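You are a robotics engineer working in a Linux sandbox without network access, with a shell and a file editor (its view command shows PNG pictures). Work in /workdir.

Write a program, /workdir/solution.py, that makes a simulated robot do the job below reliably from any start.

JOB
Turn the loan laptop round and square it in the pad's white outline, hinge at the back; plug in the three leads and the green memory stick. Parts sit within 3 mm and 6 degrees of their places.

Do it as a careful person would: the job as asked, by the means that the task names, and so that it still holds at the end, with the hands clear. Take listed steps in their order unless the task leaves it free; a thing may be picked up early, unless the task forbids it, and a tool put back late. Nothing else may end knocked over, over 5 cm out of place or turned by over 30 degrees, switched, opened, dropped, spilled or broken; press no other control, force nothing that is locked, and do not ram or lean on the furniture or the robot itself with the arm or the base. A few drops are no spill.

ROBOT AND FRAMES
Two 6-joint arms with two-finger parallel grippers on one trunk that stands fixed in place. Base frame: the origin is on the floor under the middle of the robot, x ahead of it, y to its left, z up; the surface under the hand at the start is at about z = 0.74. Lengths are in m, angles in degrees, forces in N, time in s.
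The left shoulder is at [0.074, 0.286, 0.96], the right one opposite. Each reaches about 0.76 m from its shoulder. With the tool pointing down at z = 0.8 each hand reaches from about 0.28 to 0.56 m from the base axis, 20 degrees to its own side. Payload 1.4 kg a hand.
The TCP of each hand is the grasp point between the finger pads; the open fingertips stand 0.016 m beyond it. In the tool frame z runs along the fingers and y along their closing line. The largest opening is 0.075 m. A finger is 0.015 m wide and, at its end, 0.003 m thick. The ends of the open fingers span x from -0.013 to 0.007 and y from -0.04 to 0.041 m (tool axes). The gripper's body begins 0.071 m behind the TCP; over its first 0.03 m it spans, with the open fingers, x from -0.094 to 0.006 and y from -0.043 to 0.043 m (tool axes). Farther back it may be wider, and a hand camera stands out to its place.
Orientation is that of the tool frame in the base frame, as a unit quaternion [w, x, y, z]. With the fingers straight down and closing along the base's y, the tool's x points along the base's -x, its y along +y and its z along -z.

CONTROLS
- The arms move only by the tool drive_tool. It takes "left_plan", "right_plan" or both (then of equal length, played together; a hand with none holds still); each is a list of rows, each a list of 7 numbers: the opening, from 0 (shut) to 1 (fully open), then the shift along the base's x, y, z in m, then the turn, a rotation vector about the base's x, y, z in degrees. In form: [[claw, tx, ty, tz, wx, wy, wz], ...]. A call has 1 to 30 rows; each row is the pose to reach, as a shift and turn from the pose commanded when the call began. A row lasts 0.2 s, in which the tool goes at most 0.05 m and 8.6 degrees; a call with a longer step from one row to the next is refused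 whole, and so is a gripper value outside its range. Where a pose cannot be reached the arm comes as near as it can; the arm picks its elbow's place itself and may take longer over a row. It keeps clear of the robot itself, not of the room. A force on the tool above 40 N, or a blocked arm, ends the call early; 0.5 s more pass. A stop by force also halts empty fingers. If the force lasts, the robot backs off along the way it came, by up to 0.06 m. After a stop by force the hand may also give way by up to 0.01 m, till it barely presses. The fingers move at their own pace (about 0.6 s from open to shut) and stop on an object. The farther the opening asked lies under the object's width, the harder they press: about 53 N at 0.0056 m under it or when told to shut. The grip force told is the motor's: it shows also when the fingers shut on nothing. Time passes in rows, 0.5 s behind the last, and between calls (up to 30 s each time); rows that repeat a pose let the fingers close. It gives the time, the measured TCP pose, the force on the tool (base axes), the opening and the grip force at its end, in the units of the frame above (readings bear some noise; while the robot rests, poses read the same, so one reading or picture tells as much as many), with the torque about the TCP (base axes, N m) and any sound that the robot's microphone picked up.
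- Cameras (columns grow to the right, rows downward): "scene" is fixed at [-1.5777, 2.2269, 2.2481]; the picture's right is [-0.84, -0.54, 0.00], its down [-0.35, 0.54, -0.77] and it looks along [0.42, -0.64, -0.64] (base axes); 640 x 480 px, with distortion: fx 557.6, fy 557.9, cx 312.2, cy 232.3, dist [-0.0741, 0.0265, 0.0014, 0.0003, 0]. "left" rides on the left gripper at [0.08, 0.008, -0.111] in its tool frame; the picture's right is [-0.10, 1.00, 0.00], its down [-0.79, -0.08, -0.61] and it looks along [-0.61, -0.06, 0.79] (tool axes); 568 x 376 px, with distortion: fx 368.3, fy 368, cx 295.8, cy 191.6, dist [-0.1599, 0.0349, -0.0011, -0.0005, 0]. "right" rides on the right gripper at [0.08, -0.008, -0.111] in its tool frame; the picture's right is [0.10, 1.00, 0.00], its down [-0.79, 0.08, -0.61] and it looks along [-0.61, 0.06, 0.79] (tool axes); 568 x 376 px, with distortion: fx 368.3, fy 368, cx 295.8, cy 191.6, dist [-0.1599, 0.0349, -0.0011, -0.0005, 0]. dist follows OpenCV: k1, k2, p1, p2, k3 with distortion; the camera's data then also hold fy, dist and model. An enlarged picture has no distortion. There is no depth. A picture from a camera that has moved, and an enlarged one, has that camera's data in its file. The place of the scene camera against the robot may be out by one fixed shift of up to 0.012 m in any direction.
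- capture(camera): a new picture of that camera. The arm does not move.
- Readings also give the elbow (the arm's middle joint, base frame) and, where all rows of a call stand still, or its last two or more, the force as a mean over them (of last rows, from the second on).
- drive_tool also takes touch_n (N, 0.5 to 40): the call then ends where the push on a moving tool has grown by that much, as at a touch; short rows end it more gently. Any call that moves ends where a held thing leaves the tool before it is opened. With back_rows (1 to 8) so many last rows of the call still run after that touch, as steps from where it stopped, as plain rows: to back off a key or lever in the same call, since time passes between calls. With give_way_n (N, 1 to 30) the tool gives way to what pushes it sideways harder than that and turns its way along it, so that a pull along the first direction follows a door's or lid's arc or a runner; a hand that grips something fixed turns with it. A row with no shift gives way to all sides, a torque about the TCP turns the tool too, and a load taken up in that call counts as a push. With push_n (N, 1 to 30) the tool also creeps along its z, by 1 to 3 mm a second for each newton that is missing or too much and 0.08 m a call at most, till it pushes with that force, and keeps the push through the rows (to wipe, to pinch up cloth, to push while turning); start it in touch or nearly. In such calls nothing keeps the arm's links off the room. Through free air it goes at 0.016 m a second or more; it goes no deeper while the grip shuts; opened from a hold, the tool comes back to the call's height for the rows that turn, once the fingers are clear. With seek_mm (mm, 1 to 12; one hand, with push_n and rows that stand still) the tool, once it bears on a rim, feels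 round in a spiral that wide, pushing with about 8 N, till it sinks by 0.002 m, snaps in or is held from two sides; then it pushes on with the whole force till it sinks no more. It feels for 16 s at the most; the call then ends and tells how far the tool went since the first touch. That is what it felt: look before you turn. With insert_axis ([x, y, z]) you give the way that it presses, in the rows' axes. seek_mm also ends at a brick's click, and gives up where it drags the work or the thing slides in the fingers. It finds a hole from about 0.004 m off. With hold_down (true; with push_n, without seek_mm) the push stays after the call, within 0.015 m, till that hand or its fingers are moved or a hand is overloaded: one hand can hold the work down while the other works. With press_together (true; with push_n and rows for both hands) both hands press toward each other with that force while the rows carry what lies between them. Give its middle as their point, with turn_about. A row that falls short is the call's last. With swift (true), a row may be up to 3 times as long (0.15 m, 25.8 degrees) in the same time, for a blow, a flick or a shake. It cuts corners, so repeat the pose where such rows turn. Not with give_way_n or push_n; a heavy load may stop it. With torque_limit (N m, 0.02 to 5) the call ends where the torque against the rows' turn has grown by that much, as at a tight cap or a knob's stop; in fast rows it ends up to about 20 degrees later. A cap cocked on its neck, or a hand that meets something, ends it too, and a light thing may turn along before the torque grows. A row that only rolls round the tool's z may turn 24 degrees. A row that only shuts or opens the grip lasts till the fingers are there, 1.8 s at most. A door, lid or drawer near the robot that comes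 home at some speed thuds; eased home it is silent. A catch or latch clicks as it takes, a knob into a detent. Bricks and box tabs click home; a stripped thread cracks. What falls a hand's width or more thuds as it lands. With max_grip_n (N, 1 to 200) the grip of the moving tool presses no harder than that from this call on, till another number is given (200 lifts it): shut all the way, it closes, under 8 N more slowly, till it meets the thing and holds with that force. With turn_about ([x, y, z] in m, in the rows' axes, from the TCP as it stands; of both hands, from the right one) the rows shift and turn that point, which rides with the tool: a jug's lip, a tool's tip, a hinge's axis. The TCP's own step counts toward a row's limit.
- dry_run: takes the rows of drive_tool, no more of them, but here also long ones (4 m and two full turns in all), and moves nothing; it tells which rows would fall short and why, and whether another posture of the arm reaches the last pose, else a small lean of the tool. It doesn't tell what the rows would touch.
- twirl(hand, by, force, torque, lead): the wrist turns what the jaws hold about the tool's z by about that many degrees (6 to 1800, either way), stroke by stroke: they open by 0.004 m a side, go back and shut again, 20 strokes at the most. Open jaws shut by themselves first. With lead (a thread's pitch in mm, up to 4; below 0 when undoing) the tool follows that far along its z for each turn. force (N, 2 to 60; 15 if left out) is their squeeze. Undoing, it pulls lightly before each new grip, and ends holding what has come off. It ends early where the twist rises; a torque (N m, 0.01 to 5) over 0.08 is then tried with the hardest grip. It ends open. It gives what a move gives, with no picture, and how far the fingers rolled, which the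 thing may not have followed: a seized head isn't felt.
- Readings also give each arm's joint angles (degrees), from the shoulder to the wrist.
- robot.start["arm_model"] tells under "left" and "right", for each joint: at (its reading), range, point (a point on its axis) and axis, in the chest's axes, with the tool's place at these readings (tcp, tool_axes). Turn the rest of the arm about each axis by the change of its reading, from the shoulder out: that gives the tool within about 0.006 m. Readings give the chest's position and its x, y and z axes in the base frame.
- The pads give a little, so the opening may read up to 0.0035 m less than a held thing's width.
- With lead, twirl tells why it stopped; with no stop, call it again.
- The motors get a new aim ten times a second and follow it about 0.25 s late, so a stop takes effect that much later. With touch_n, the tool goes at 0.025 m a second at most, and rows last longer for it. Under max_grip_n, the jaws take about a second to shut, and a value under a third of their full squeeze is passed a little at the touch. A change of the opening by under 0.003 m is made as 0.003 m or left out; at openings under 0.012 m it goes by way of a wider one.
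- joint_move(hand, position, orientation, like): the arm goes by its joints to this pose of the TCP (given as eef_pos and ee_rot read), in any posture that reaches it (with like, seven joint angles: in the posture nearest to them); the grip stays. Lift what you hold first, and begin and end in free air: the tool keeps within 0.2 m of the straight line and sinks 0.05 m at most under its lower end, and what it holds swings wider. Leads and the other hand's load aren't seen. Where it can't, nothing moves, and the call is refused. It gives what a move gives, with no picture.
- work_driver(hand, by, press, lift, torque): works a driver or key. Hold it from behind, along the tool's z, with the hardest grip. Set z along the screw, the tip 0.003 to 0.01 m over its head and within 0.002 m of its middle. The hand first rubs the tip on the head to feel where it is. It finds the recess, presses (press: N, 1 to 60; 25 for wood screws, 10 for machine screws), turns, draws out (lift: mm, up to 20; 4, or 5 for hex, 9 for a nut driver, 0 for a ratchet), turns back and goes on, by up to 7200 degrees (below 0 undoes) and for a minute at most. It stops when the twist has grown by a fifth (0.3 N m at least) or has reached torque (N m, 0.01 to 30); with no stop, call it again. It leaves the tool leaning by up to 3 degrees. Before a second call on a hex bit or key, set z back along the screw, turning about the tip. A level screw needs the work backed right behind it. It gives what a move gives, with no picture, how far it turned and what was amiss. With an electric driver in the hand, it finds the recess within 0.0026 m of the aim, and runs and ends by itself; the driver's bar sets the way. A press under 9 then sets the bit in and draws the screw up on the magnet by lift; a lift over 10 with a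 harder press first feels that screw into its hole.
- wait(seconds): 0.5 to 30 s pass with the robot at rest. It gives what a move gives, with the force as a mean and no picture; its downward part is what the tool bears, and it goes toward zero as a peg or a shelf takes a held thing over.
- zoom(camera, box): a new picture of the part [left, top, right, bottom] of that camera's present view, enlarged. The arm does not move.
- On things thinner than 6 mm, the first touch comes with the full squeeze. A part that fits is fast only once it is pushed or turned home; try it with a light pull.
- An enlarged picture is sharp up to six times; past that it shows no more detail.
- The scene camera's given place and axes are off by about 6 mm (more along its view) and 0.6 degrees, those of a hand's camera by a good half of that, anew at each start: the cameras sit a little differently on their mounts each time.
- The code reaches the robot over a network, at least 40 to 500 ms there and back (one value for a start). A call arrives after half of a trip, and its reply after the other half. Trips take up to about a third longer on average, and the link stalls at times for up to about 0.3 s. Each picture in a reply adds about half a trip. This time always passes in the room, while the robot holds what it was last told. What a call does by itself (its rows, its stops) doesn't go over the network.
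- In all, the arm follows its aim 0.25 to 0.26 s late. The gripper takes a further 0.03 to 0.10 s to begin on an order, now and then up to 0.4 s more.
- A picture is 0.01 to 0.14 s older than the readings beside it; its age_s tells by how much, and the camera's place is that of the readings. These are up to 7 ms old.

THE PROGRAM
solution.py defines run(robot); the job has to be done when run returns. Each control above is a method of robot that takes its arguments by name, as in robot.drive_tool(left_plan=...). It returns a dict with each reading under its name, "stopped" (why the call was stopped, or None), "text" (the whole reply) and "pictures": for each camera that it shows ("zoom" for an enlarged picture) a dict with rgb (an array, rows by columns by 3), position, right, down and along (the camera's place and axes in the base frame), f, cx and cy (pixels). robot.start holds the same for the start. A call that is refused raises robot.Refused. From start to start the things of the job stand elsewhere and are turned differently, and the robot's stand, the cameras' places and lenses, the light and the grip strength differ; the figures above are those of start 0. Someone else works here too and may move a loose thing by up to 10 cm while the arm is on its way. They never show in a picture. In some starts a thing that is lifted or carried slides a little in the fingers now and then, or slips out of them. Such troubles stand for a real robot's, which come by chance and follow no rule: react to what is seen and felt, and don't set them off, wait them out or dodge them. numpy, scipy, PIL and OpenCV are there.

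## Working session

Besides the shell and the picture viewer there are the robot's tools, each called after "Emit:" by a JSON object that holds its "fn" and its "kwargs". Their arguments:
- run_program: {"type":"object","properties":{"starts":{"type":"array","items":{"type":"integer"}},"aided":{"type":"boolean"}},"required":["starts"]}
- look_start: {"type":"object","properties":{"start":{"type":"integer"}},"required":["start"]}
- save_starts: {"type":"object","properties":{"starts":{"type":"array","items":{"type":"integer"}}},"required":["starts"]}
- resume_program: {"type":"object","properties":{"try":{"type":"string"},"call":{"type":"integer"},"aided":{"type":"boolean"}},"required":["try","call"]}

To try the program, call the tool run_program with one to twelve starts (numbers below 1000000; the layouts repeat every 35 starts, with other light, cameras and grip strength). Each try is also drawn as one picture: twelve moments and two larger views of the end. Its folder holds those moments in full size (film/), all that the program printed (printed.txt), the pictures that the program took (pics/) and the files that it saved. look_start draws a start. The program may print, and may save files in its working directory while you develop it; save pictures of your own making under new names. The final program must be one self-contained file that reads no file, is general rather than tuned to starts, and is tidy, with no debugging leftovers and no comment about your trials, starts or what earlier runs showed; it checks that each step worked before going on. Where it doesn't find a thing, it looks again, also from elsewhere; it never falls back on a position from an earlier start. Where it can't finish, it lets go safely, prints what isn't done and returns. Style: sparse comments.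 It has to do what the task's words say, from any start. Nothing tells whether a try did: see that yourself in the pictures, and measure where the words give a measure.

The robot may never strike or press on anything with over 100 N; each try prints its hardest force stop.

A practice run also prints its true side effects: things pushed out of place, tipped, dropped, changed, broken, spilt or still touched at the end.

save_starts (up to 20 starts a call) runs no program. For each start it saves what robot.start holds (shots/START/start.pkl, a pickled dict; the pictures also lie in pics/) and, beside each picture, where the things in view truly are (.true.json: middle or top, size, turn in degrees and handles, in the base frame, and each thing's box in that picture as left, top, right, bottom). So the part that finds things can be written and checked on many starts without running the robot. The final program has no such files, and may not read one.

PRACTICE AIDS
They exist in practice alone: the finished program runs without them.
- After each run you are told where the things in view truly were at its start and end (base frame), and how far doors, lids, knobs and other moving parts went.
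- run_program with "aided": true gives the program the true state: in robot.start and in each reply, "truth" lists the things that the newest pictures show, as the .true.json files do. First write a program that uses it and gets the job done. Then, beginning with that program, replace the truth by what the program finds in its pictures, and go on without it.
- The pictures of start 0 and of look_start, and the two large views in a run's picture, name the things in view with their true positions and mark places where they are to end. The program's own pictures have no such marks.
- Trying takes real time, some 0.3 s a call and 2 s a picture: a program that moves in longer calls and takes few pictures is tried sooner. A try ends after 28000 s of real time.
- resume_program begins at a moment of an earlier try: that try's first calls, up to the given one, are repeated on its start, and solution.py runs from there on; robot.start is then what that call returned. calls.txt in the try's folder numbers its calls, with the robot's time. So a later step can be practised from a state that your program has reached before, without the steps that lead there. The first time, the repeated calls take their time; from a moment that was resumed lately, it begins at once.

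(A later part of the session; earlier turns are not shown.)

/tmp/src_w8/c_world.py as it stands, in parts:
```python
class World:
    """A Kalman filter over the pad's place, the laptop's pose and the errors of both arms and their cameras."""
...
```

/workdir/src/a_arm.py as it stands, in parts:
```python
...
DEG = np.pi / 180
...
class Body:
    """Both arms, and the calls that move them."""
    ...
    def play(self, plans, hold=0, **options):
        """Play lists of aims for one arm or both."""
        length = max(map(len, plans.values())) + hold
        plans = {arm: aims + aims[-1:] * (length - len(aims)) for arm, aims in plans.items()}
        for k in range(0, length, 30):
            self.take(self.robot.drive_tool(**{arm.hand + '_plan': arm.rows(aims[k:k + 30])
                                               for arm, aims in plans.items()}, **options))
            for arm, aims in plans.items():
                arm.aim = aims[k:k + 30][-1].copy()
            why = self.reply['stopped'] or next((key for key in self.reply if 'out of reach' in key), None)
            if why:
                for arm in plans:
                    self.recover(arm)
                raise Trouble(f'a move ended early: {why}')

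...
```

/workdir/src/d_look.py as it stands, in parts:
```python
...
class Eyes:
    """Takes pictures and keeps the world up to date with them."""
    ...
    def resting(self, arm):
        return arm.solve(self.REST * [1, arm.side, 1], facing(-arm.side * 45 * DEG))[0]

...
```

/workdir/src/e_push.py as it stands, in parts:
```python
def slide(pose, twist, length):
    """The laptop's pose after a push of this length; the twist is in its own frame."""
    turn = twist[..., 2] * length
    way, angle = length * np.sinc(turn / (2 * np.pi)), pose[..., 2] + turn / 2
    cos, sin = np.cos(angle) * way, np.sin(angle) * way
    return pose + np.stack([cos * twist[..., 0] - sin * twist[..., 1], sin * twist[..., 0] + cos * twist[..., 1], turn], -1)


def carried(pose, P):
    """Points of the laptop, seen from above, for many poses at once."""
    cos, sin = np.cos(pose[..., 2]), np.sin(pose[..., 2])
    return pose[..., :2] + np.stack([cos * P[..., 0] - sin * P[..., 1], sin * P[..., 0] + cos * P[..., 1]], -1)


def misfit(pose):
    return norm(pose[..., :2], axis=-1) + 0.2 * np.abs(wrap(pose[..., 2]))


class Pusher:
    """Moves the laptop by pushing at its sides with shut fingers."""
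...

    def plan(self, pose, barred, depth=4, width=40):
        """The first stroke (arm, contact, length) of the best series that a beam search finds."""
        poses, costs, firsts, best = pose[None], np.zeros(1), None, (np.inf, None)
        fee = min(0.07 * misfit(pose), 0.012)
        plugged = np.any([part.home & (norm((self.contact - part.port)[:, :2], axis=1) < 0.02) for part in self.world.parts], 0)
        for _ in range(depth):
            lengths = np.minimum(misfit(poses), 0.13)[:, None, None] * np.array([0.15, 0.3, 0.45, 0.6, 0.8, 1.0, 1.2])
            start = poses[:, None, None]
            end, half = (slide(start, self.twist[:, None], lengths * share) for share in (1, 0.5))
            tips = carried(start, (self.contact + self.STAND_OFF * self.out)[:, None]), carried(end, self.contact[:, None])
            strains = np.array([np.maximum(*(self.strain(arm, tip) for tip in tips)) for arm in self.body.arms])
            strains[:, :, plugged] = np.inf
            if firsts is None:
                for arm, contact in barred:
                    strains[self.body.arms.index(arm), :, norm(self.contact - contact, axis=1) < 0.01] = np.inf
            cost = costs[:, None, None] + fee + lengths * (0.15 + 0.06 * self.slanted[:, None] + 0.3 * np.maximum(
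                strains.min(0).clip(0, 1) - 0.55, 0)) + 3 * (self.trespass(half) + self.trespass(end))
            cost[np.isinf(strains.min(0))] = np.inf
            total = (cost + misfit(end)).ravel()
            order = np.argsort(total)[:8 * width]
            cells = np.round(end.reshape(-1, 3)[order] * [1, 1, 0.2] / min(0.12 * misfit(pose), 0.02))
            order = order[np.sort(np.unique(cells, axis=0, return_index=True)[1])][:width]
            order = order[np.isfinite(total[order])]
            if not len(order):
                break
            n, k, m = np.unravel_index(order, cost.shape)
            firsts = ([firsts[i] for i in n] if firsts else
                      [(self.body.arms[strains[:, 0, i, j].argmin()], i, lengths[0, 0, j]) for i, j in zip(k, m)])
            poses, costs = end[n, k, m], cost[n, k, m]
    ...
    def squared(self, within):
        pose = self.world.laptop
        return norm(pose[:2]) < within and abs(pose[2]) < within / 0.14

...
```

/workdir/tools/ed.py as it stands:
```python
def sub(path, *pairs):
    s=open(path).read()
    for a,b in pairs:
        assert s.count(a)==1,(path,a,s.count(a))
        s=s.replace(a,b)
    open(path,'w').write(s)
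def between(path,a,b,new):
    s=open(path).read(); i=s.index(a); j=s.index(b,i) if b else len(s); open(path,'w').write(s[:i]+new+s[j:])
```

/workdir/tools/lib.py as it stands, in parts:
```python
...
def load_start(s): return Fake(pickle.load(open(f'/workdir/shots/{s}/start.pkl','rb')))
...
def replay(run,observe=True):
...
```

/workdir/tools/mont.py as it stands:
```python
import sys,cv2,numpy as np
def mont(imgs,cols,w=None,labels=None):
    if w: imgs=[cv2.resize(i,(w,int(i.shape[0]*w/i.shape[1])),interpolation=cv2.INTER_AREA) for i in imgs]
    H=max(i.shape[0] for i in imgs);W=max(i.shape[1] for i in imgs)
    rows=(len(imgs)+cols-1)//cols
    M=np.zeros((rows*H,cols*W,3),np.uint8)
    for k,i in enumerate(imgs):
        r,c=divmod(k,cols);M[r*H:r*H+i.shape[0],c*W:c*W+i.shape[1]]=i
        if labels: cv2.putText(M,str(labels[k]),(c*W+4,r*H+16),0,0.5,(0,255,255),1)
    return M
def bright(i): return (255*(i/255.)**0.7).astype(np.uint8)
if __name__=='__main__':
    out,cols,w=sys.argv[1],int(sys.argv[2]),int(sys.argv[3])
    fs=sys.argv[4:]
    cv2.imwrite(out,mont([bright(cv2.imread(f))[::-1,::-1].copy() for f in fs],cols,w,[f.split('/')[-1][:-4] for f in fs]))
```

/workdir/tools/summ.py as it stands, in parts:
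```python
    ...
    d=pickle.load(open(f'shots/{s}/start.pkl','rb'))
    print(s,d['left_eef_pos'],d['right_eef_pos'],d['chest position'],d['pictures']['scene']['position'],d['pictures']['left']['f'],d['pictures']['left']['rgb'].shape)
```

```bash
cd /workdir && cat > /tmp/a.py <<'E'
from lib import *
b=Body(load_start(26)); w=World(b); e=Eyes(b,w); pu=Pusher(e); rng=np.random.default_rng(1); w.x[:3]=0.32,0.145,0.741
for pose in [(0.001,0.175,0.9)]*5+[(-0.014,0.02,0.06),(-0.03,0,0),(-0.012,0,0),(-0.02,0,0.02),(-0.009,0,0),(-0.06,0,0)]:
    w.x[4:7]=pose; t=''; lim=0.184+0.006*rng.random()
    for n in range(35):
        if pu.squared(0.0012): break
        barred=[]
        for _ in range(20):
            arm,k,l=pu.plan(w.laptop,barred)
            if 0.32+carried(w.laptop,pu.contact[k]+0.016*pu.out[k])[0]>lim: break
            barred.append((arm,pu.contact[k]))
        w.x[4:7]=slide(w.laptop,pu.twist[k],l)+rng.normal(size=3)*[1,1,5]*(0.0003+0.05*l); t+=f' {k}:{w.x[4]*1000:.0f}'
    print(pose,round(lim,3),n,t[:170])
E
time ./py /tmp/a.py
```

```text
(0.001, 0.175, 0.9) 0.187 5  27:-39 105:7 99:10 27:0 90:0
(0.001, 0.175, 0.9) 0.185 6  27:-45 107:-11 105:9 66:9 40:1 91:0
(0.001, 0.175, 0.9) 0.184 4  27:-46 107:-12 105:0 63:0
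(0.001, 0.175, 0.9) 0.189 4  27:-38 105:8 107:13 28:-1
(0.001, 0.175, 0.9) 0.188 34  27:-49 107:-17 105:-11 104:-8 54:-8 92:-8 64:-7 81:-8 58:-8 92:-7 92:-7 55:-8 39:-10 42:-11 58:-10 86:-10 89:-10 61:-9 89:-9 47:-10 67:-11 101:-11 61:-11 89:-11 61:-10 8
(-0.014, 0.02, 0.06) 0.189 34  101:-10 89:-10 61:-10 89:-10 58:-10 86:-9 51:-10 89:-9 55:-9 61:-9 89:-8 54:-8 61:-8 83:-7 64:-6 44:-8 47:-9 64:-9 95:-8 72:-9 58:-9 92:-8 78:-8 83:-8 70:-7 92:-8 42:-9 
(-0.03, 0, 0) 0.185 30  89:-29 58:-29 61:-27 89:-26 61:-25 86:-25 61:-24 92:-23 61:-21 89:-21 64:-20 95:-20 61:-19 89:-19 64:-19 86:-18 64:-18 89:-17 61:-17 89:-15 64:-12 98:-10 58:-10 83:-10 2
(-0.012, 0, 0) 0.186 34  95:-10 72:-10 104:-10 55:-11 92:-10 61:-9 92:-9 64:-9 92:-9 58:-8 89:-9 61:-9 83:-9 54:-9 95:-9 67:-9 86:-9 58:-9 95:-8 39:-10 27:-11 81:-11 58:-10 92:-10 61:-10 86:-10 
(-0.02, 0, 0.02) 0.189 34  101:-19 61:-18 83:-17 61:-17 89:-16 61:-16 89:-15 64:-14 89:-10 55:-9 52:-10 83:-9 67:-9 86:-8 61:-8 98:-9 64:-8 95:-8 58:-9 105:-9 55:-9 83:-9 58:-9 37:-9 95:-9 67:-9 9
(-0.009, 0, 0) 0.189 34  39:-10 70:-10 92:-10 58:-10 58:-10 86:-9 64:-9 70:-9 55:-9 86:-8 92:-8 39:-9 64:-8 39:-10 92:-10 58:-9 95:-9 72:-9 107:-8 74:-8 44:-8 64:-8 89:-8 37:-9 51:-10 61:-9 89:-
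(-0.06, 0, 0) 0.186 34  89:-59 64:-56 58:-55 92:-55 61:-53 89:-51 64:-51 89:-50 64:-48 89:-48 61:-47 95:-45 64:-44 92:-43 61:-42 89:-41 64:-39 92:-38 61:-37 89:-37 64:-36 89:-35 61:-34 86:-33 9
real	0m12.363s
user	0m11.720s
sys	0m0.636s
```

```bash
cd /workdir && cat > /tmp/e.py <<'E'
from ed import *
sub('src/e_push.py',
("""    def plan(self, pose""","""    def remaining(self, pose):
        \"\"\"How much pushing is left; too near the trunk the fingers have no room, and the laptop has to be walked out.\"\"\"
        return misfit(pose) + 8 * np.maximum(0.318 - pose[..., 0] - self.world.x[0], 0)

    def plan(self, pose"""),
("fee = min(0.07 * misfit(pose), 0.012)","fee = min(0.07 * self.remaining(pose), 0.012)"),
("np.minimum(misfit(poses), 0.13)","np.minimum(self.remaining(poses), 0.13)"),
("(cost + misfit(end))","(cost + self.remaining(end))"),
("min(0.12 * misfit(pose), 0.02)","min(0.12 * self.remaining(pose), 0.02)"))
E
./py /tmp/e.py; ./py /tmp/a.py; sed -i 's/0.32,0.145,0.741/0.313,0.145,0.741/; s/0.32+carried/0.313+carried/' /tmp/a.py; ./py /tmp/a.py
```

```text
(0.001, 0.175, 0.9) 0.187 5  105:48 35:5 102:35 27:0 90:0
(0.001, 0.175, 0.9) 0.185 7  105:43 36:-1 107:67 39:7 63:7 39:-0 87:0
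(0.001, 0.175, 0.9) 0.184 5  105:45 35:-1 105:23 27:0 105:-0
(0.001, 0.175, 0.9) 0.184 6  105:40 35:3 105:39 30:11 33:1 77:1
(0.001, 0.175, 0.9) 0.188 5  105:46 35:-6 105:26 34:-1 98:-1
(-0.014, 0.02, 0.06) 0.188 3  95:-3 61:-0 78:-0
(-0.03, 0, 0) 0.188 4  61:-16 89:1 100:-1 107:-0
(-0.012, 0, 0) 0.189 3  61:-5 89:-1 83:-0
(-0.02, 0, 0.02) 0.186 4  55:-6 83:-1 98:-1 12:0
(-0.009, 0, 0) 0.188 4  61:-5 89:-3 14:-1 55:-0
(-0.06, 0, 0) 0.185 5  61:-34 89:-19 61:0 90:-7 13:0
(0.001, 0.175, 0.9) 0.187 34  107:51 35:6 105:29 41:8 100:7 36:5 87:5 86:6 52:4 0:5 56:5 95:5 74:4 12:5 74:5 92:5 63:5 94:5 68:5 92:5 12:6 45:5 63:5 71:6 48:5 59:5 93:5 61:4 12:6 36:5 106:5 74:5 74:5
(0.001, 0.175, 0.9) 0.185 34  107:42 35:4 105:40 36:12 42:6 44:4 1:5 101:5 67:5 71:5 90:5 0:5 98:5 69:5 96:5 0:5 55:6 30:4 12:6 31:5 106:5 74:5 66:5 99:5 58:6 28:5 89:5 61:4 89:6 78:6 53:5 69:6 50:5 
(0.001, 0.175, 0.9) 0.184 34  107:46 35:-5 105:15 27:6 42:5 61:5 61:5 82:5 82:5 88:5 71:5 89:4 64:5 100:5 99:5 61:5 80:5 91:5 74:5 72:5 1:6 42:6 46:5 94:5 75:5 87:5 0:6 32:5 69:5 97:5 86:5 64:6 100:6
(0.001, 0.175, 0.9) 0.186 34  107:54 35:1 105:15 54:15 36:7 39:5 106:6 71:5 78:5 95:5 72:5 85:6 28:5 76:5 106:5 74:5 103:5 95:6 50:5 74:5 94:5 62:5 91:5 55:5 106:5 74:5 71:5 99:5 64:6 36:5 103:5 58:5
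(0.001, 0.175, 0.9) 0.186 34  107:46 35:-1 105:20 99:21 33:5 77:5 105:6 28:5 64:6 47:5 93:5 104:5 56:5 99:5 92:5 64:5 71:5 92:5 68:5 61:5 105:5 62:5 78:5 96:5 68:4 12:5 85:5 95:5 67:5 105:6 53:5 55:5
(-0.014, 0.02, 0.06) 0.19 34  64:-10 95:5 54:6 35:6 97:5 29:5 77:5 77:5 102:5 71:5 94:5 106:5 69:6 48:5 103:5 82:5 6:6 31:5 80:5 52:5 1:5 82:5 0:6 45:5 55:5 102:5 82:5 73:5 93:5 68:5 29:5 94:5 64:6 4
(-0.03, 0, 0) 0.185 34  55:-6 83:7 30:6 97:5 64:5 97:5 67:5 89:5 74:4 0:4 55:5 96:4 13:5 103:5 83:5 71:5 92:5 51:5 71:5 29:5 76:5 89:5 73:4 14:6 51:6 33:6 51:5 102:5 60:6 30:5 67:5 92:6 30:5 67
(-0.012, 0, 0) 0.19 34  95:-8 64:5 81:4 70:6 46:5 70:5 69:5 83:5 92:6 51:5 80:5 0:5 74:4 14:6 33:5 6:6 100:5 62:6 50:4 12:6 52:4 13:6 34:6 50:5 55:5 89:5 61:5 94:5 74:6 100:5 71:6 48:5 69:5 59:
(-0.02, 0, 0.02) 0.185 34  64:-17 92:0 104:2 14:7 30:5 54:5 94:6 28:5 51:5 61:5 103:6 74:5 97:6 34:5 92:5 64:6 50:4 12:5 94:5 52:5 89:5 56:5 74:5 74:5 92:5 79:5 89:6 53:5 61:5 70:5 96:4 12:5 106:5
(-0.009, 0, 0) 0.184 34  98:-2 70:3 8:6 65:5 71:5 67:5 0:5 107:5 56:5 89:5 65:5 94:5 95:5 74:5 84:5 61:5 74:5 80:6 45:5 59:5 0:5 58:5 105:5 63:5 64:5 106:5 57:5 95:6 48:5 73:5 63:5 91:5 78:5 63:
(-0.06, 0, 0) 0.188 34  64:-27 92:16 99:18 42:7 42:5 63:5 55:5 72:5 101:5 83:5 64:5 92:4 12:6 48:5 104:5 70:6 74:6 106:5 97:5 92:5 71:5 97:5 61:5 100:5 58:5 96:5 52:5 80:5 103:5 92:6 45:5 69:6 
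```

```bash
cd /workdir && cat > /tmp/e.py <<'E'
from ed import *
sub('src/e_push.py',("np.maximum(0.318 - pose[..., 0] - self.world.x[0], 0)","np.maximum(min(0.318 - self.world.x[0], -0.0015) - pose[..., 0], 0)"))
E
./py /tmp/e.py; ./py /tmp/a.py; cat > /tmp/b.py <<'E'
from lib import *
LAY=eval(open('/tmp/exp_lay.py').readline()[4:])
b=Body(load_start(26)); w=World(b); e=Eyes(b,w); pu=Pusher(e); rng=np.random.default_rng(2)
for s,(o,pose) in LAY.items():
    w.x[:3]=*o,0.741; ns=[]
    for rep in range(4):
        w.x[4:7]=pose; lim=0.184+0.006*rng.random()
        if rep>1: a=rng.random()*6.28; w.x[4:6]=np.clip(w.x[4:6]+0.08*np.array([np.cos(a),np.sin(a)]),[max(-0.07,0.3-o[0]),-0.06],[0.09,0.26])
        p0=w.laptop
        try:
          for n in range(35):
            if pu.squared(0.0012): break
            barred=[]
            for _ in range(20):
                arm,k,l=pu.plan(w.laptop,barred)
                if o[0]+carried(w.laptop,pu.contact[k]+0.016*pu.out[k])[0]>lim: break
                barred.append((arm,pu.contact[k]))
            w.x[4:7]=slide(w.laptop,pu.twist[k],l)+rng.normal(size=3)*[1,1,5]*(0.0003+0.05*l)
        except Trouble: n=99
        ns.append(n if n<25 else (n,(p0*[1000,1000,57]).round(),(w.laptop*[1000,1000,57]).round()))
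    print(s,o,ns,end=' | ')
E
time ./py /tmp/b.py
```

```text
(0.001, 0.175, 0.9) 0.187 6  107:51 33:12 105:47 36:22 41:1 93:1
(0.001, 0.175, 0.9) 0.186 6  107:48 35:5 102:29 27:1 51:-0 90:0
(0.001, 0.175, 0.9) 0.184 5  107:48 35:-1 102:24 27:1 99:1
(0.001, 0.175, 0.9) 0.184 6  107:43 35:-10 105:15 36:1 66:1 42:0
(0.001, 0.175, 0.9) 0.188 11  107:49 33:-14 105:19 45:-2 55:-2 107:-2 69:-2 101:-2 55:-3 89:-2 55:-1
(-0.014, 0.02, 0.06) 0.19 2  95:-1 66:-1
(-0.03, 0, 0) 0.185 5  61:-13 89:-2 107:-2 55:2 46:1
(-0.012, 0, 0) 0.187 3  89:-5 61:-0 66:-1
(-0.02, 0, 0.02) 0.187 4  55:-4 83:0 87:0 81:1
(-0.009, 0, 0) 0.185 3  89:-2 66:0 57:-1
(-0.06, 0, 0) 0.187 4  61:-30 89:7 102:6 42:0
0 (0.42, 0.145) [8, 10, 9, 10] | 1 (0.37, 0.195) [7, 7, 7, 7] | 2 (0.37, 0.195) [6, 6, 6, 6] | 3 (0.42, 0.045) [4, 6, 5, 5] | 4 (0.37, 0.145) [5, 6, 7, 8] | 5 (0.37, 0.195) [4, 5, 6, 6] | 6 (0.37, 0.245) [4, 4, 3, 4] | 7 (0.47, 0.245) [9, 8, 8, 7] | 8 (0.37, 0.245) [3, 5, 4, 4] | 9 (0.37, 0.195) [6, 6, 4, 6] | 10 (0.37, 0.045) [3, 4, 4, 3] | 11 (0.47, 0.095) [9, 9, 9, 10] | 12 (0.52, 0.045) [12, 10, 11, 9] | 14 (0.37, 0.195) [6, 9, 8, 9] | 15 (0.47, 0.045) [9, 11, 11, 10] | 16 (0.37, 0.095) [9, 8, 8, 8] | 17 (0.42, 0.195) [10, 9, 9, 9] | 18 (0.37, 0.145) [6, 4, 5, 5] | 19 (0.47, 0.095) [5, 6, 6, 6] | 20 (0.42, 0.145) [9, 8, 8, 8] | 21 (0.42, 0.245) [6, 5, 6, 7] | 22 (0.37, 0.145) [5, 7, 7, 6] | 23 (0.37, 0.095) [9, 9, 8, 9] | 24 (0.37, 0.245) [5, 4, 5, 7] | 25 (0.52, 0.145) [7, 7, 8, 11] | 26 (0.32, 0.145) [5, 6, 5, 6] | 27 (0.47, 0.145) [9, 9, 10, 9] | 28 (0.42, 0.245) [8, 5, 5, 5] | 29 (0.47, 0.145) [7, 6, 8, 7] | 30 (0.37, 0.195) [9, 9, 8, 8] | 31 (0.37, 0.145) [8, 8, 10, 8] | 32 (0.47, 0.195) [4, 3, 3, 4] | 33 (0.42, 0.195) [9, 9, 9, 10] | 34 (0.42, 0.145) [9, 6, 7, 5] | 
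real	0m20.123s
user	0m18.893s
sys	0m1.228s
```

```bash
cd /workdir && ./mk && rm -rf runs/02[0-9]*/log.pkl
```

```text
(no output)
```

Emit:
{"fn": "run_program", "kwargs": {"starts": [96,131,303,338,331,312,313,314,315,316,317,318], "aided": true}}

```text
start 96: the program ran to its end; ended at 496 s after 369 calls; force stops 0; side effects: none; picture: runs/044_start96/film.png
truly, at the start (base frame, m): loan laptop middle [0.321, 0.319, 0.751], turned -38.0 degrees; black power plug middle [0.415, -0.174, 0.746], turned 5.0 degrees; yellow network plug middle [0.337, -0.189, 0.746], turned -5.0 degrees; white screen plug middle [0.282, -0.135, 0.745], turned -8.0 degrees; green memory stick middle [0.253, -0.204, 0.745], turned 6.0 degrees; white screen lead middle [0.433, -0.29, 0.743]; yellow network lead middle [0.479, -0.27, 0.743]; black power lead middle [0.526, -0.218, 0.743]; loan laptop lid middle [0.32, 0.319, 0.764], turned to -0.0 degrees (shut 0.0, open 110.0)
truly, at the end (base frame, m): loan laptop middle [0.32, 0.144, 0.751], turned -90.0 degrees; black power plug middle [0.403, -0.033, 0.752], turned 3.0 degrees; yellow network plug middle [0.35, -0.031, 0.752], turned 0.0 degrees; white screen plug middle [0.299, -0.034, 0.752], turned 0.0 degrees; green memory stick middle [0.246, -0.035, 0.751], turned 0.0 degrees; white screen lead middle [0.439, -0.231, 0.744]; loan laptop lid middle [0.319, 0.144, 0.764], turned to -0.0 degrees (shut 0.0, open 110.0); yellow network lead middle [0.479, -0.181, 0.744]
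truly, parts that move: loan laptop lid turns from 0 (shut) to 110 (open) degrees: -0 at the start, -0 to -0 on the way, -0 at the end
Trouble: a move ended early: left hand out of reach, approached as far as the arm can
END lap [ 0.4 -0.3] -0.0 true (array([-0., -1.]), 0.0) [1, 1, 1, 1] 496 s 369 calls b15+ y15+ w12+ g12+ strokes 10 picks 4 scans 6

start 131: the program ran to its end; ended at 422 s after 317 calls; force stops 0; side effects: none; picture: runs/044_start131/film.png
truly, at the start (base frame, m): loan laptop middle [0.321, 0.319, 0.751], turned -38.0 degrees; black power plug middle [0.415, -0.174, 0.746], turned 5.0 degrees; yellow network plug middle [0.337, -0.189, 0.746], turned -5.0 degrees; white screen plug middle [0.282, -0.135, 0.745], turned -8.0 degrees; green memory stick middle [0.253, -0.204, 0.745], turned 6.0 degrees; white screen lead middle [0.433, -0.29, 0.743]; yellow network lead middle [0.479, -0.27, 0.743]; black power lead middle [0.526, -0.218, 0.743]; loan laptop lid middle [0.32, 0.319, 0.764], turned to -0.0 degrees (shut 0.0, open 110.0)
truly, at the end (base frame, m): loan laptop middle [0.321, 0.145, 0.751], turned -89.0 degrees; black power plug middle [0.405, -0.031, 0.752], turned 3.0 degrees; yellow network plug middle [0.352, -0.03, 0.752], turned 1.0 degrees; white screen plug middle [0.3, -0.034, 0.752], turned 1.0 degrees; green memory stick middle [0.248, -0.035, 0.751], turned 0.0 degrees; white screen lead middle [0.44, -0.231, 0.744]; loan laptop lid middle [0.32, 0.145, 0.764], turned to -0.0 degrees (shut 0.0, open 110.0); yellow network lead middle [0.48, -0.182, 0.744]; black power lead middle [0.521, -0.135, 0.745]
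truly, parts that move: loan laptop lid turns from 0 (shut) to 110 (open) degrees: -0 at the start, -0 to -0 on the way, -0 at the end
END lap [1.5 0.2] 0.3 true (array([ 1., -0.]), 1.0) [1, 1, 1, 1] 422 s 317 calls b12+ y12+ w12- w12+ g18+ strokes 5 picks 4 scans 5

start 303: the program ran to its end; ended at 502 s after 354 calls; force stops 0; side effects: none; picture: runs/044_start303/film.png
truly, at the start (base frame, m): loan laptop middle [0.361, 0.09, 0.751], turned 62.0 degrees; black power plug middle [0.492, -0.237, 0.746], turned -1.0 degrees; yellow network plug middle [0.396, -0.212, 0.746], turned 4.0 degrees; white screen plug middle [0.328, -0.208, 0.745], turned -5.0 degrees; green memory stick middle [0.236, -0.18, 0.745], turned -35.0 degrees; loan laptop lid middle [0.362, 0.089, 0.764], turned to -0.0 degrees (shut 0.0, open 110.0); white screen lead middle [0.485, -0.353, 0.743]; yellow network lead middle [0.534, -0.313, 0.743]; black power lead middle [0.586, -0.279, 0.743]
truly, at the end (base frame, m): loan laptop middle [0.371, 0.095, 0.751], turned -90.0 degrees; yellow network plug middle [0.401, -0.08, 0.752], turned 1.0 degrees; white screen plug middle [0.349, -0.084, 0.752], turned 0.0 degrees; green memory stick middle [0.297, -0.084, 0.752], turned 0.0 degrees; white screen lead middle [0.489, -0.28, 0.744]; loan laptop lid middle [0.369, 0.095, 0.764], turned to -0.0 degrees (shut 0.0, open 110.0); yellow network lead middle [0.529, -0.231, 0.744]
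truly, parts that move: loan laptop lid turns from 0 (shut) to 110 (open) degrees: -0 at the start, -0 to -0 on the way, -0 at the end
END lap [ 0.7 -0.3] -0.0 true (array([1., 0.]), 0.0) [1, 1, 1, 1] 502 s 354 calls b15+ y15+ w12+ g15+ strokes 11 picks 5 scans 5

start 338: the program ran to its end; ended at 554 s after 363 calls; force stops 0; side effects: none; picture: runs/044_start338/film.png
truly, at the start (base frame, m): loan laptop middle [0.361, 0.09, 0.751], turned 62.0 degrees; black power plug middle [0.492, -0.237, 0.746], turned -1.0 degrees; yellow network plug middle [0.396, -0.212, 0.746], turned 4.0 degrees; white screen plug middle [0.328, -0.208, 0.745], turned -5.0 degrees; green memory stick middle [0.236, -0.18, 0.745], turned -35.0 degrees; loan laptop lid middle [0.362, 0.089, 0.764], turned to -0.0 degrees (shut 0.0, open 110.0); white screen lead middle [0.485, -0.353, 0.743]; yellow network lead middle [0.534, -0.313, 0.743]; black power lead middle [0.586, -0.279, 0.743]; loan desk leaflet middle [0.734, 0.22, 0.873], turned -90.0 degrees
truly, at the end (base frame, m): loan laptop middle [0.37, 0.094, 0.751], turned -90.0 degrees; white screen plug middle [0.348, -0.084, 0.752], turned 0.0 degrees; green memory stick middle [0.296, -0.085, 0.752], turned 0.0 degrees; white screen lead middle [0.489, -0.28, 0.744]; loan laptop lid middle [0.368, 0.094, 0.764], turned to -0.0 degrees (shut 0.0, open 110.0); yellow network lead middle [0.529, -0.231, 0.744]
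truly, parts that move: loan laptop lid turns from 0 (shut) to 110 (open) degrees: -0 at the start, -0 to -0 on the way, -0 at the end
END lap [-0.2 -0.3] -0.0 true (array([-0., -1.]), 0.0) [1, 1, 1, 1] 554 s 363 calls b12+ y15+ w9+ g12+ strokes 11 picks 5 scans 5

start 331: the program ran to its end; ended at 437 s after 309 calls; force stops 0; side effects: none; picture: runs/044_start331/film.png
truly, at the start (base frame, m): loan laptop middle [0.38, 0.125, 0.751], turned 157.0 degrees; black power plug middle [0.519, -0.174, 0.746], turned -7.0 degrees; yellow network plug middle [0.44, -0.224, 0.746], turned -3.0 degrees; white screen plug middle [0.372, -0.25, 0.745], turned 4.0 degrees; green memory stick middle [0.217, -0.219, 0.745], turned 11.0 degrees; loan laptop lid middle [0.38, 0.126, 0.764], turned to -0.0 degrees (shut 0.0, open 110.0); white screen lead middle [0.507, -0.386, 0.743]; yellow network lead middle [0.548, -0.326, 0.743]; black power lead middle [0.585, -0.253, 0.743]
truly, at the end (base frame, m): loan laptop middle [0.37, 0.095, 0.751], turned -90.0 degrees; white screen plug middle [0.348, -0.083, 0.752], turned 0.0 degrees; green memory stick middle [0.296, -0.084, 0.752], turned 0.0 degrees; white screen lead middle [0.485, -0.278, 0.744]; yellow network lead middle [0.529, -0.229, 0.744]; loan laptop lid middle [0.369, 0.095, 0.764], turned to -0.0 degrees (shut 0.0, open 110.0); black power lead middle [0.571, -0.186, 0.746]
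truly, parts that move: loan laptop lid turns from 0 (shut) to 110 (open) degrees: -0 at the start, -0 to -0 on the way, -0 at the end
END lap [0.  0.3] -0.2 true (array([-0.,  0.]), 0.0) [1, 1, 1, 1] 436 s 309 calls b18+ y15+ w9+ g12+ strokes 7 picks 5 scans 5

start 312: the program ran to its end; ended at 407 s after 312 calls; force stops 0; side effects: none; picture: runs/044_start312/film.png
truly, at the start (base frame, m): loan laptop middle [0.49, 0.337, 0.751], turned -89.0 degrees; black power plug middle [0.605, -0.101, 0.746], turned 3.0 degrees; yellow network plug middle [0.536, -0.095, 0.746], turned 8.0 degrees; white screen plug middle [0.449, -0.125, 0.745], turned 7.0 degrees; green memory stick middle [0.361, -0.129, 0.745], turned -33.0 degrees; loan laptop lid middle [0.489, 0.337, 0.764], turned to -0.0 degrees (shut 0.0, open 110.0); white screen lead middle [0.596, -0.269, 0.743]; yellow network lead middle [0.647, -0.213, 0.743]; black power lead middle [0.687, -0.165, 0.743]
truly, at the end (base frame, m): loan laptop middle [0.471, 0.195, 0.751], turned -90.0 degrees; white screen plug middle [0.45, 0.017, 0.752], turned 0.0 degrees; green memory stick middle [0.398, 0.016, 0.752], turned 0.0 degrees; loan laptop lid middle [0.47, 0.195, 0.764], turned to -0.0 degrees (shut 0.0, open 110.0)
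truly, parts that move: loan laptop lid turns from 0 (shut) to 110 (open) degrees: -0 at the start, -0 to -0 on the way, -0 at the end
END lap [1.2 0.5] 0.3 true (array([1., 0.]), 0.0) [1, 1, 1, 1] 407 s 312 calls b15+ y12- y12+ w15+ g12+ strokes 4 picks 4 scans 5

start 313: the program ran to its end; ended at 442 s after 326 calls; force stops 0; side effects: none; picture: runs/044_start313/film.png
truly, at the start (base frame, m): loan laptop middle [0.447, 0.293, 0.751], turned 84.0 degrees; black power plug middle [0.504, -0.103, 0.746], turned 6.0 degrees; yellow network plug middle [0.432, -0.128, 0.746], turned -3.0 degrees; white screen plug middle [0.391, -0.108, 0.745], turned 4.0 degrees; green memory stick middle [0.353, -0.144, 0.745], turned 5.0 degrees; loan laptop lid middle [0.448, 0.293, 0.764], turned to -0.0 degrees (shut 0.0, open 110.0); white screen lead middle [0.543, -0.259, 0.743]; yellow network lead middle [0.577, -0.213, 0.743]; black power lead middle [0.62, -0.155, 0.743]
truly, at the end (base frame, m): loan laptop middle [0.421, 0.194, 0.751], turned -90.0 degrees; white screen plug middle [0.399, 0.016, 0.752], turned 0.0 degrees; green memory stick middle [0.347, 0.015, 0.751], turned 0.0 degrees; loan laptop lid middle [0.419, 0.194, 0.764], turned to -0.0 degrees (shut 0.0, open 110.0); white screen lead middle [0.538, -0.18, 0.744]
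truly, parts that move: loan laptop lid turns from 0 (shut) to 110 (open) degrees: -0 at the start, -0 to -0 on the way, -0 at the end
END lap [ 1.2 -0.3] -0.2 true (array([ 1., -1.]), 0.0) [1, 1, 1, 1] 442 s 326 calls b15+ y15+ w12+ g15+ strokes 11 picks 4 scans 5

start 314: the program ran to its end; ended at 433 s after 317 calls; force stops 0; side effects: none; picture: runs/044_start314/film.png
truly, at the start (base frame, m): loan laptop middle [0.45, 0.112, 0.751], turned -159.0 degrees; black power plug middle [0.531, -0.129, 0.746], turned 5.0 degrees; yellow network plug middle [0.478, -0.182, 0.746], turned 0.0 degrees; white screen plug middle [0.383, -0.13, 0.745], turned 1.0 degrees; green memory stick middle [0.304, -0.153, 0.745], turned 11.0 degrees; loan laptop lid middle [0.449, 0.113, 0.764], turned to -0.0 degrees (shut 0.0, open 110.0); white screen lead middle [0.538, -0.291, 0.743]; yellow network lead middle [0.595, -0.279, 0.743]; black power lead middle [0.627, -0.201, 0.743]
truly, at the end (base frame, m): loan laptop middle [0.42, 0.145, 0.751], turned -90.0 degrees; white screen plug middle [0.399, -0.033, 0.752], turned 0.0 degrees; green memory stick middle [0.347, -0.034, 0.752], turned 0.0 degrees; loan laptop lid middle [0.419, 0.145, 0.764], turned to -0.0 degrees (shut 0.0, open 110.0); white screen lead middle [0.539, -0.23, 0.744]
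truly, parts that move: loan laptop lid turns from 0 (shut) to 110 (open) degrees: -0 at the start, -0 to -0 on the way, -0 at the end
END lap [0.4 0.5] -0.0 true (array([-0., -0.]), 0.0) [1, 1, 1, 1] 433 s 317 calls b12+ y15+ w12+ g12+ strokes 8 picks 4 scans 5

start 315: the program ran to its end; ended at 619 s after 389 calls; force stops 0; side effects: none; picture: runs/044_start315/film.png
truly, at the start (base frame, m): loan laptop middle [0.475, 0.093, 0.751], turned 67.0 degrees; black power plug middle [0.568, -0.19, 0.746], turned 2.0 degrees; yellow network plug middle [0.502, -0.153, 0.746], turned 6.0 degrees; white screen plug middle [0.408, -0.2, 0.745], turned 5.0 degrees; loan laptop lid middle [0.476, 0.093, 0.764], turned to -0.0 degrees (shut 0.0, open 110.0); white screen lead middle [0.552, -0.334, 0.743]; yellow network lead middle [0.604, -0.27, 0.743]; black power lead middle [0.648, -0.235, 0.743]
truly, at the end (base frame, m): loan laptop middle [0.421, 0.146, 0.751], turned -90.0 degrees; white screen plug middle [0.4, -0.032, 0.752], turned 0.0 degrees; green memory stick middle [0.348, -0.033, 0.752], turned 0.0 degrees; loan laptop lid middle [0.419, 0.146, 0.764], turned to -0.0 degrees (shut 0.0, open 110.0); white screen lead middle [0.536, -0.228, 0.744]
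truly, parts that move: loan laptop lid turns from 0 (shut) to 110 (open) degrees: -0 at the start, -0 to -0 on the way, -0 at the end
END lap [0.7 1.1] 0.2 true (array([1., 1.]), 0.0) [1, 1, 1, 1] 619 s 389 calls b12+ y12- y15+ w12+ g15+ strokes 15 picks 4 scans 5

start 316: the program ran to its end; ended at 545 s after 351 calls; force stops 0; side effects: none; picture: runs/044_start316/film.png
truly, at the start (base frame, m): loan laptop middle [0.41, 0.129, 0.751], turned 6.0 degrees; black power plug middle [0.472, -0.124, 0.746], turned 1.0 degrees; yellow network plug middle [0.382, -0.086, 0.746], turned -7.0 degrees; white screen plug middle [0.347, -0.09, 0.745], turned 1.0 degrees; green memory stick middle [0.269, -0.126, 0.745], turned -12.0 degrees; loan laptop lid middle [0.41, 0.128, 0.764], turned to -0.0 degrees (shut 0.0, open 110.0); white screen lead middle [0.493, -0.25, 0.743]; yellow network lead middle [0.522, -0.189, 0.743]; black power lead middle [0.577, -0.169, 0.743]
truly, at the end (base frame, m): loan laptop middle [0.371, 0.195, 0.751], turned -90.0 degrees; white screen plug middle [0.349, 0.017, 0.752], turned 0.0 degrees; green memory stick middle [0.296, 0.016, 0.751], turned 0.0 degrees; loan laptop lid middle [0.37, 0.195, 0.764], turned to -0.0 degrees (shut 0.0, open 110.0); white screen lead middle [0.489, -0.18, 0.743]
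truly, parts that move: loan laptop lid turns from 0 (shut) to 110 (open) degrees: -0 at the start, -0 to -0 on the way, -0 at the end
END lap [1.1 0.6] -0.2 true (array([1., 0.]), 0.0) [1, 1, 1, 1] 545 s 351 calls b12+ y15+ w12+ g15+ strokes 11 picks 4 scans 5

start 317: the program ran to its end; ended at 435 s after 295 calls; force stops 0; side effects: none; picture: runs/044_start317/film.png
truly, at the start (base frame, m): loan laptop middle [0.384, 0.231, 0.751], turned -159.0 degrees; black power plug middle [0.467, -0.106, 0.746], turned -4.0 degrees; yellow network plug middle [0.429, -0.138, 0.746], turned 4.0 degrees; white screen plug middle [0.373, -0.143, 0.745], turned 6.0 degrees; green memory stick middle [0.309, -0.184, 0.745], turned -34.0 degrees; loan laptop lid middle [0.384, 0.232, 0.764], turned to -0.0 degrees (shut 0.0, open 110.0); white screen lead middle [0.508, -0.283, 0.743]; yellow network lead middle [0.549, -0.233, 0.743]; black power lead middle [0.572, -0.159, 0.743]
truly, at the end (base frame, m): loan laptop middle [0.37, 0.196, 0.751], turned -90.0 degrees; black power plug middle [0.453, 0.019, 0.752], turned 3.0 degrees; yellow network plug middle [0.401, 0.021, 0.752], turned 1.0 degrees; white screen plug middle [0.349, 0.017, 0.752], turned 0.0 degrees; green memory stick middle [0.296, 0.016, 0.752], turned 0.0 degrees; loan laptop lid middle [0.368, 0.196, 0.764], turned to -0.0 degrees (shut 0.0, open 110.0); white screen lead middle [0.486, -0.177, 0.744]
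truly, parts that move: loan laptop lid turns from 0 (shut) to 110 (open) degrees: -0 at the start, -0 to -0 on the way, -0 at the end
END lap [0.2 0.8] 0.1 true (array([-0.,  1.]), 0.0) [1, 1, 1, 1] 434 s 295 calls b12+ y15+ w9+ g15+ strokes 6 picks 4 scans 7

start 318: the program ran to its end; ended at 604 s after 347 calls; force stops 0; side effects: none; picture: runs/044_start318/film.png
truly, at the start (base frame, m): loan laptop middle [0.466, 0.186, 0.751], turned -132.0 degrees; black power plug middle [0.524, -0.237, 0.746], turned -6.0 degrees; yellow network plug middle [0.484, -0.297, 0.746], turned -8.0 degrees; white screen plug middle [0.38, -0.255, 0.745], turned -2.0 degrees; green memory stick middle [0.277, -0.262, 0.745], turned 4.0 degrees; loan laptop lid middle [0.465, 0.187, 0.764], turned to -0.0 degrees (shut 0.0, open 110.0); white screen lead middle [0.538, -0.404, 0.743]; yellow network lead middle [0.597, -0.386, 0.743]; black power lead middle [0.623, -0.301, 0.743]
truly, at the end (base frame, m): loan laptop middle [0.421, 0.045, 0.751], turned -90.0 degrees; white screen plug middle [0.4, -0.134, 0.752], turned 0.0 degrees; green memory stick middle [0.348, -0.135, 0.752], turned 0.0 degrees; white screen lead middle [0.54, -0.331, 0.743]; yellow network lead middle [0.579, -0.281, 0.744]
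truly, parts that move: loan laptop lid turns from 0 (shut) to 110 (open) degrees: -0 at the start, -0 to -0 on the way, -0 at the end
END lap [ 0.9 -0.5] 0.2 true (array([1., 0.]), 0.0) [1, 1, 1, 1] 604 s 347 calls b12+ y15+ w12+ g12- g12- g15+ strokes 6 picks 4 scans 5
```

```bash
cd /workdir && ./sh 044_start96 1 400 'xxx' | grep -B7 -A6 TROUBLE; cat > /tmp/a.py <<'E'
from lib import *
for i,name,kw,r,v,b,w in replay(sys.argv[1],False):
    if name=='drive_tool' and any('of reach' in k for k in r):
        print(i,{k:(len(x) if 'plan' in k else '') for k,x in kw.items()}, np.round(b.left.q/DEG), r.get('left_eef_pos'), [ (k,x) for k,x in r.items() if 'reach' in k])
E
./py /tmp/a.py 044_start96; ./sh 044_start315 1 400 'xxx' | grep -A1 "stroke\|=====" | grep -v '^--' | cut -d' ' -f2- | sed 's/true.*//; s/look.*lap//' | tr '\n' ' '
```

```text
25 stroke left 32 78.0 True
28 look left 1 1 0 lap [ 3.2 114.9] 30.4 true ([ 2., 114.], 31.0)
33 stroke left 105 156.0 True
36 look left 1 1 0 lap [32.5 12.9] 4.7 true ([31., 13.], 5.0)
41 stroke left 33 41.1 True
44 look left 1 1 0 lap [-4.1 12. ] -1.9 true ([-5., 12.], -2.0)
47 look left 1 1 0 lap [-4.2 12.1] -2.0 true ([-5., 12.], -2.0)
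59 TROUBLE
63 look right 1 1 0 lap [21.2 8.9] 5.8 true ([21., 9.], 6.0)
69 stroke left 27 34.5 True
72 look left 1 1 0 lap [4.7 6.8] 0.3 true ([5., 7.], 0.0)
82 stroke left 99 7.4 True
85 look left 1 1 0 lap [5.2 0.8] -0.4 true ([4., 1.], 0.0)
96 stroke left 42 5.2 True
57 {'left_plan': 3, 'swift': ''} [ 50.  30. 121.  31.  87.  50.] [0.2091, 0.0532, 0.7638] [('left hand out of reach, approached as far as the arm can', "row 1 (row 1: the arm would meet the robot's body; short by 0.01 m and 2.0 degrees)")]
stroke right 25 156.0 True  [-7. 7.5] 132.4  stroke left 27 156.0 True  [ 30.8 -62.4] 102.5  stroke right 20 156.0 True  [25.1 62.4] 73.5  stroke left 30 130.0 True  [-3.9 -6.9] 55.1  stroke left 24 104.0 True  [31.9 29.5] 40.1  stroke left 30 104.0 True  [-13.1 -6. ] 25.6  stroke left 24 82.9 True  [47.7 4.8] 5.8  stroke left 36 40.8 True  [12.2 4.3] 4.1  stroke left 27 21.7 True  [1.1 4. ] 0.2  stroke left 99 3.9 True  [1.2 0.9] -0.1  stroke left 42 1.1 True  [-1.5 0.8] 0.3  stroke left 15 1.6 True  [1.2 0.7] 0.2  stroke left 36 1.3 True  [-1.4 0.6] -0.2  stroke left 6 1.7 True  [1.8 1.2] 0.7  stroke left 32 2.7 True  [0. 0.6] 0.2  ===== black power lead  [0.1 0.6] 0.1  ===== yellow network lead  [0.3 0.4] 0.3  ===== white screen lead  [0.4 0.3] 0.3  ===== green memory stick  [0.5 0.5] 0.2  
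```

```bash
cd /workdir && sed -i 's/facing(-arm.side \* 45 \* DEG)/facing(-arm.side * 30 * DEG)/' src/d_look.py && ./mk
```

```text
(no output)
```

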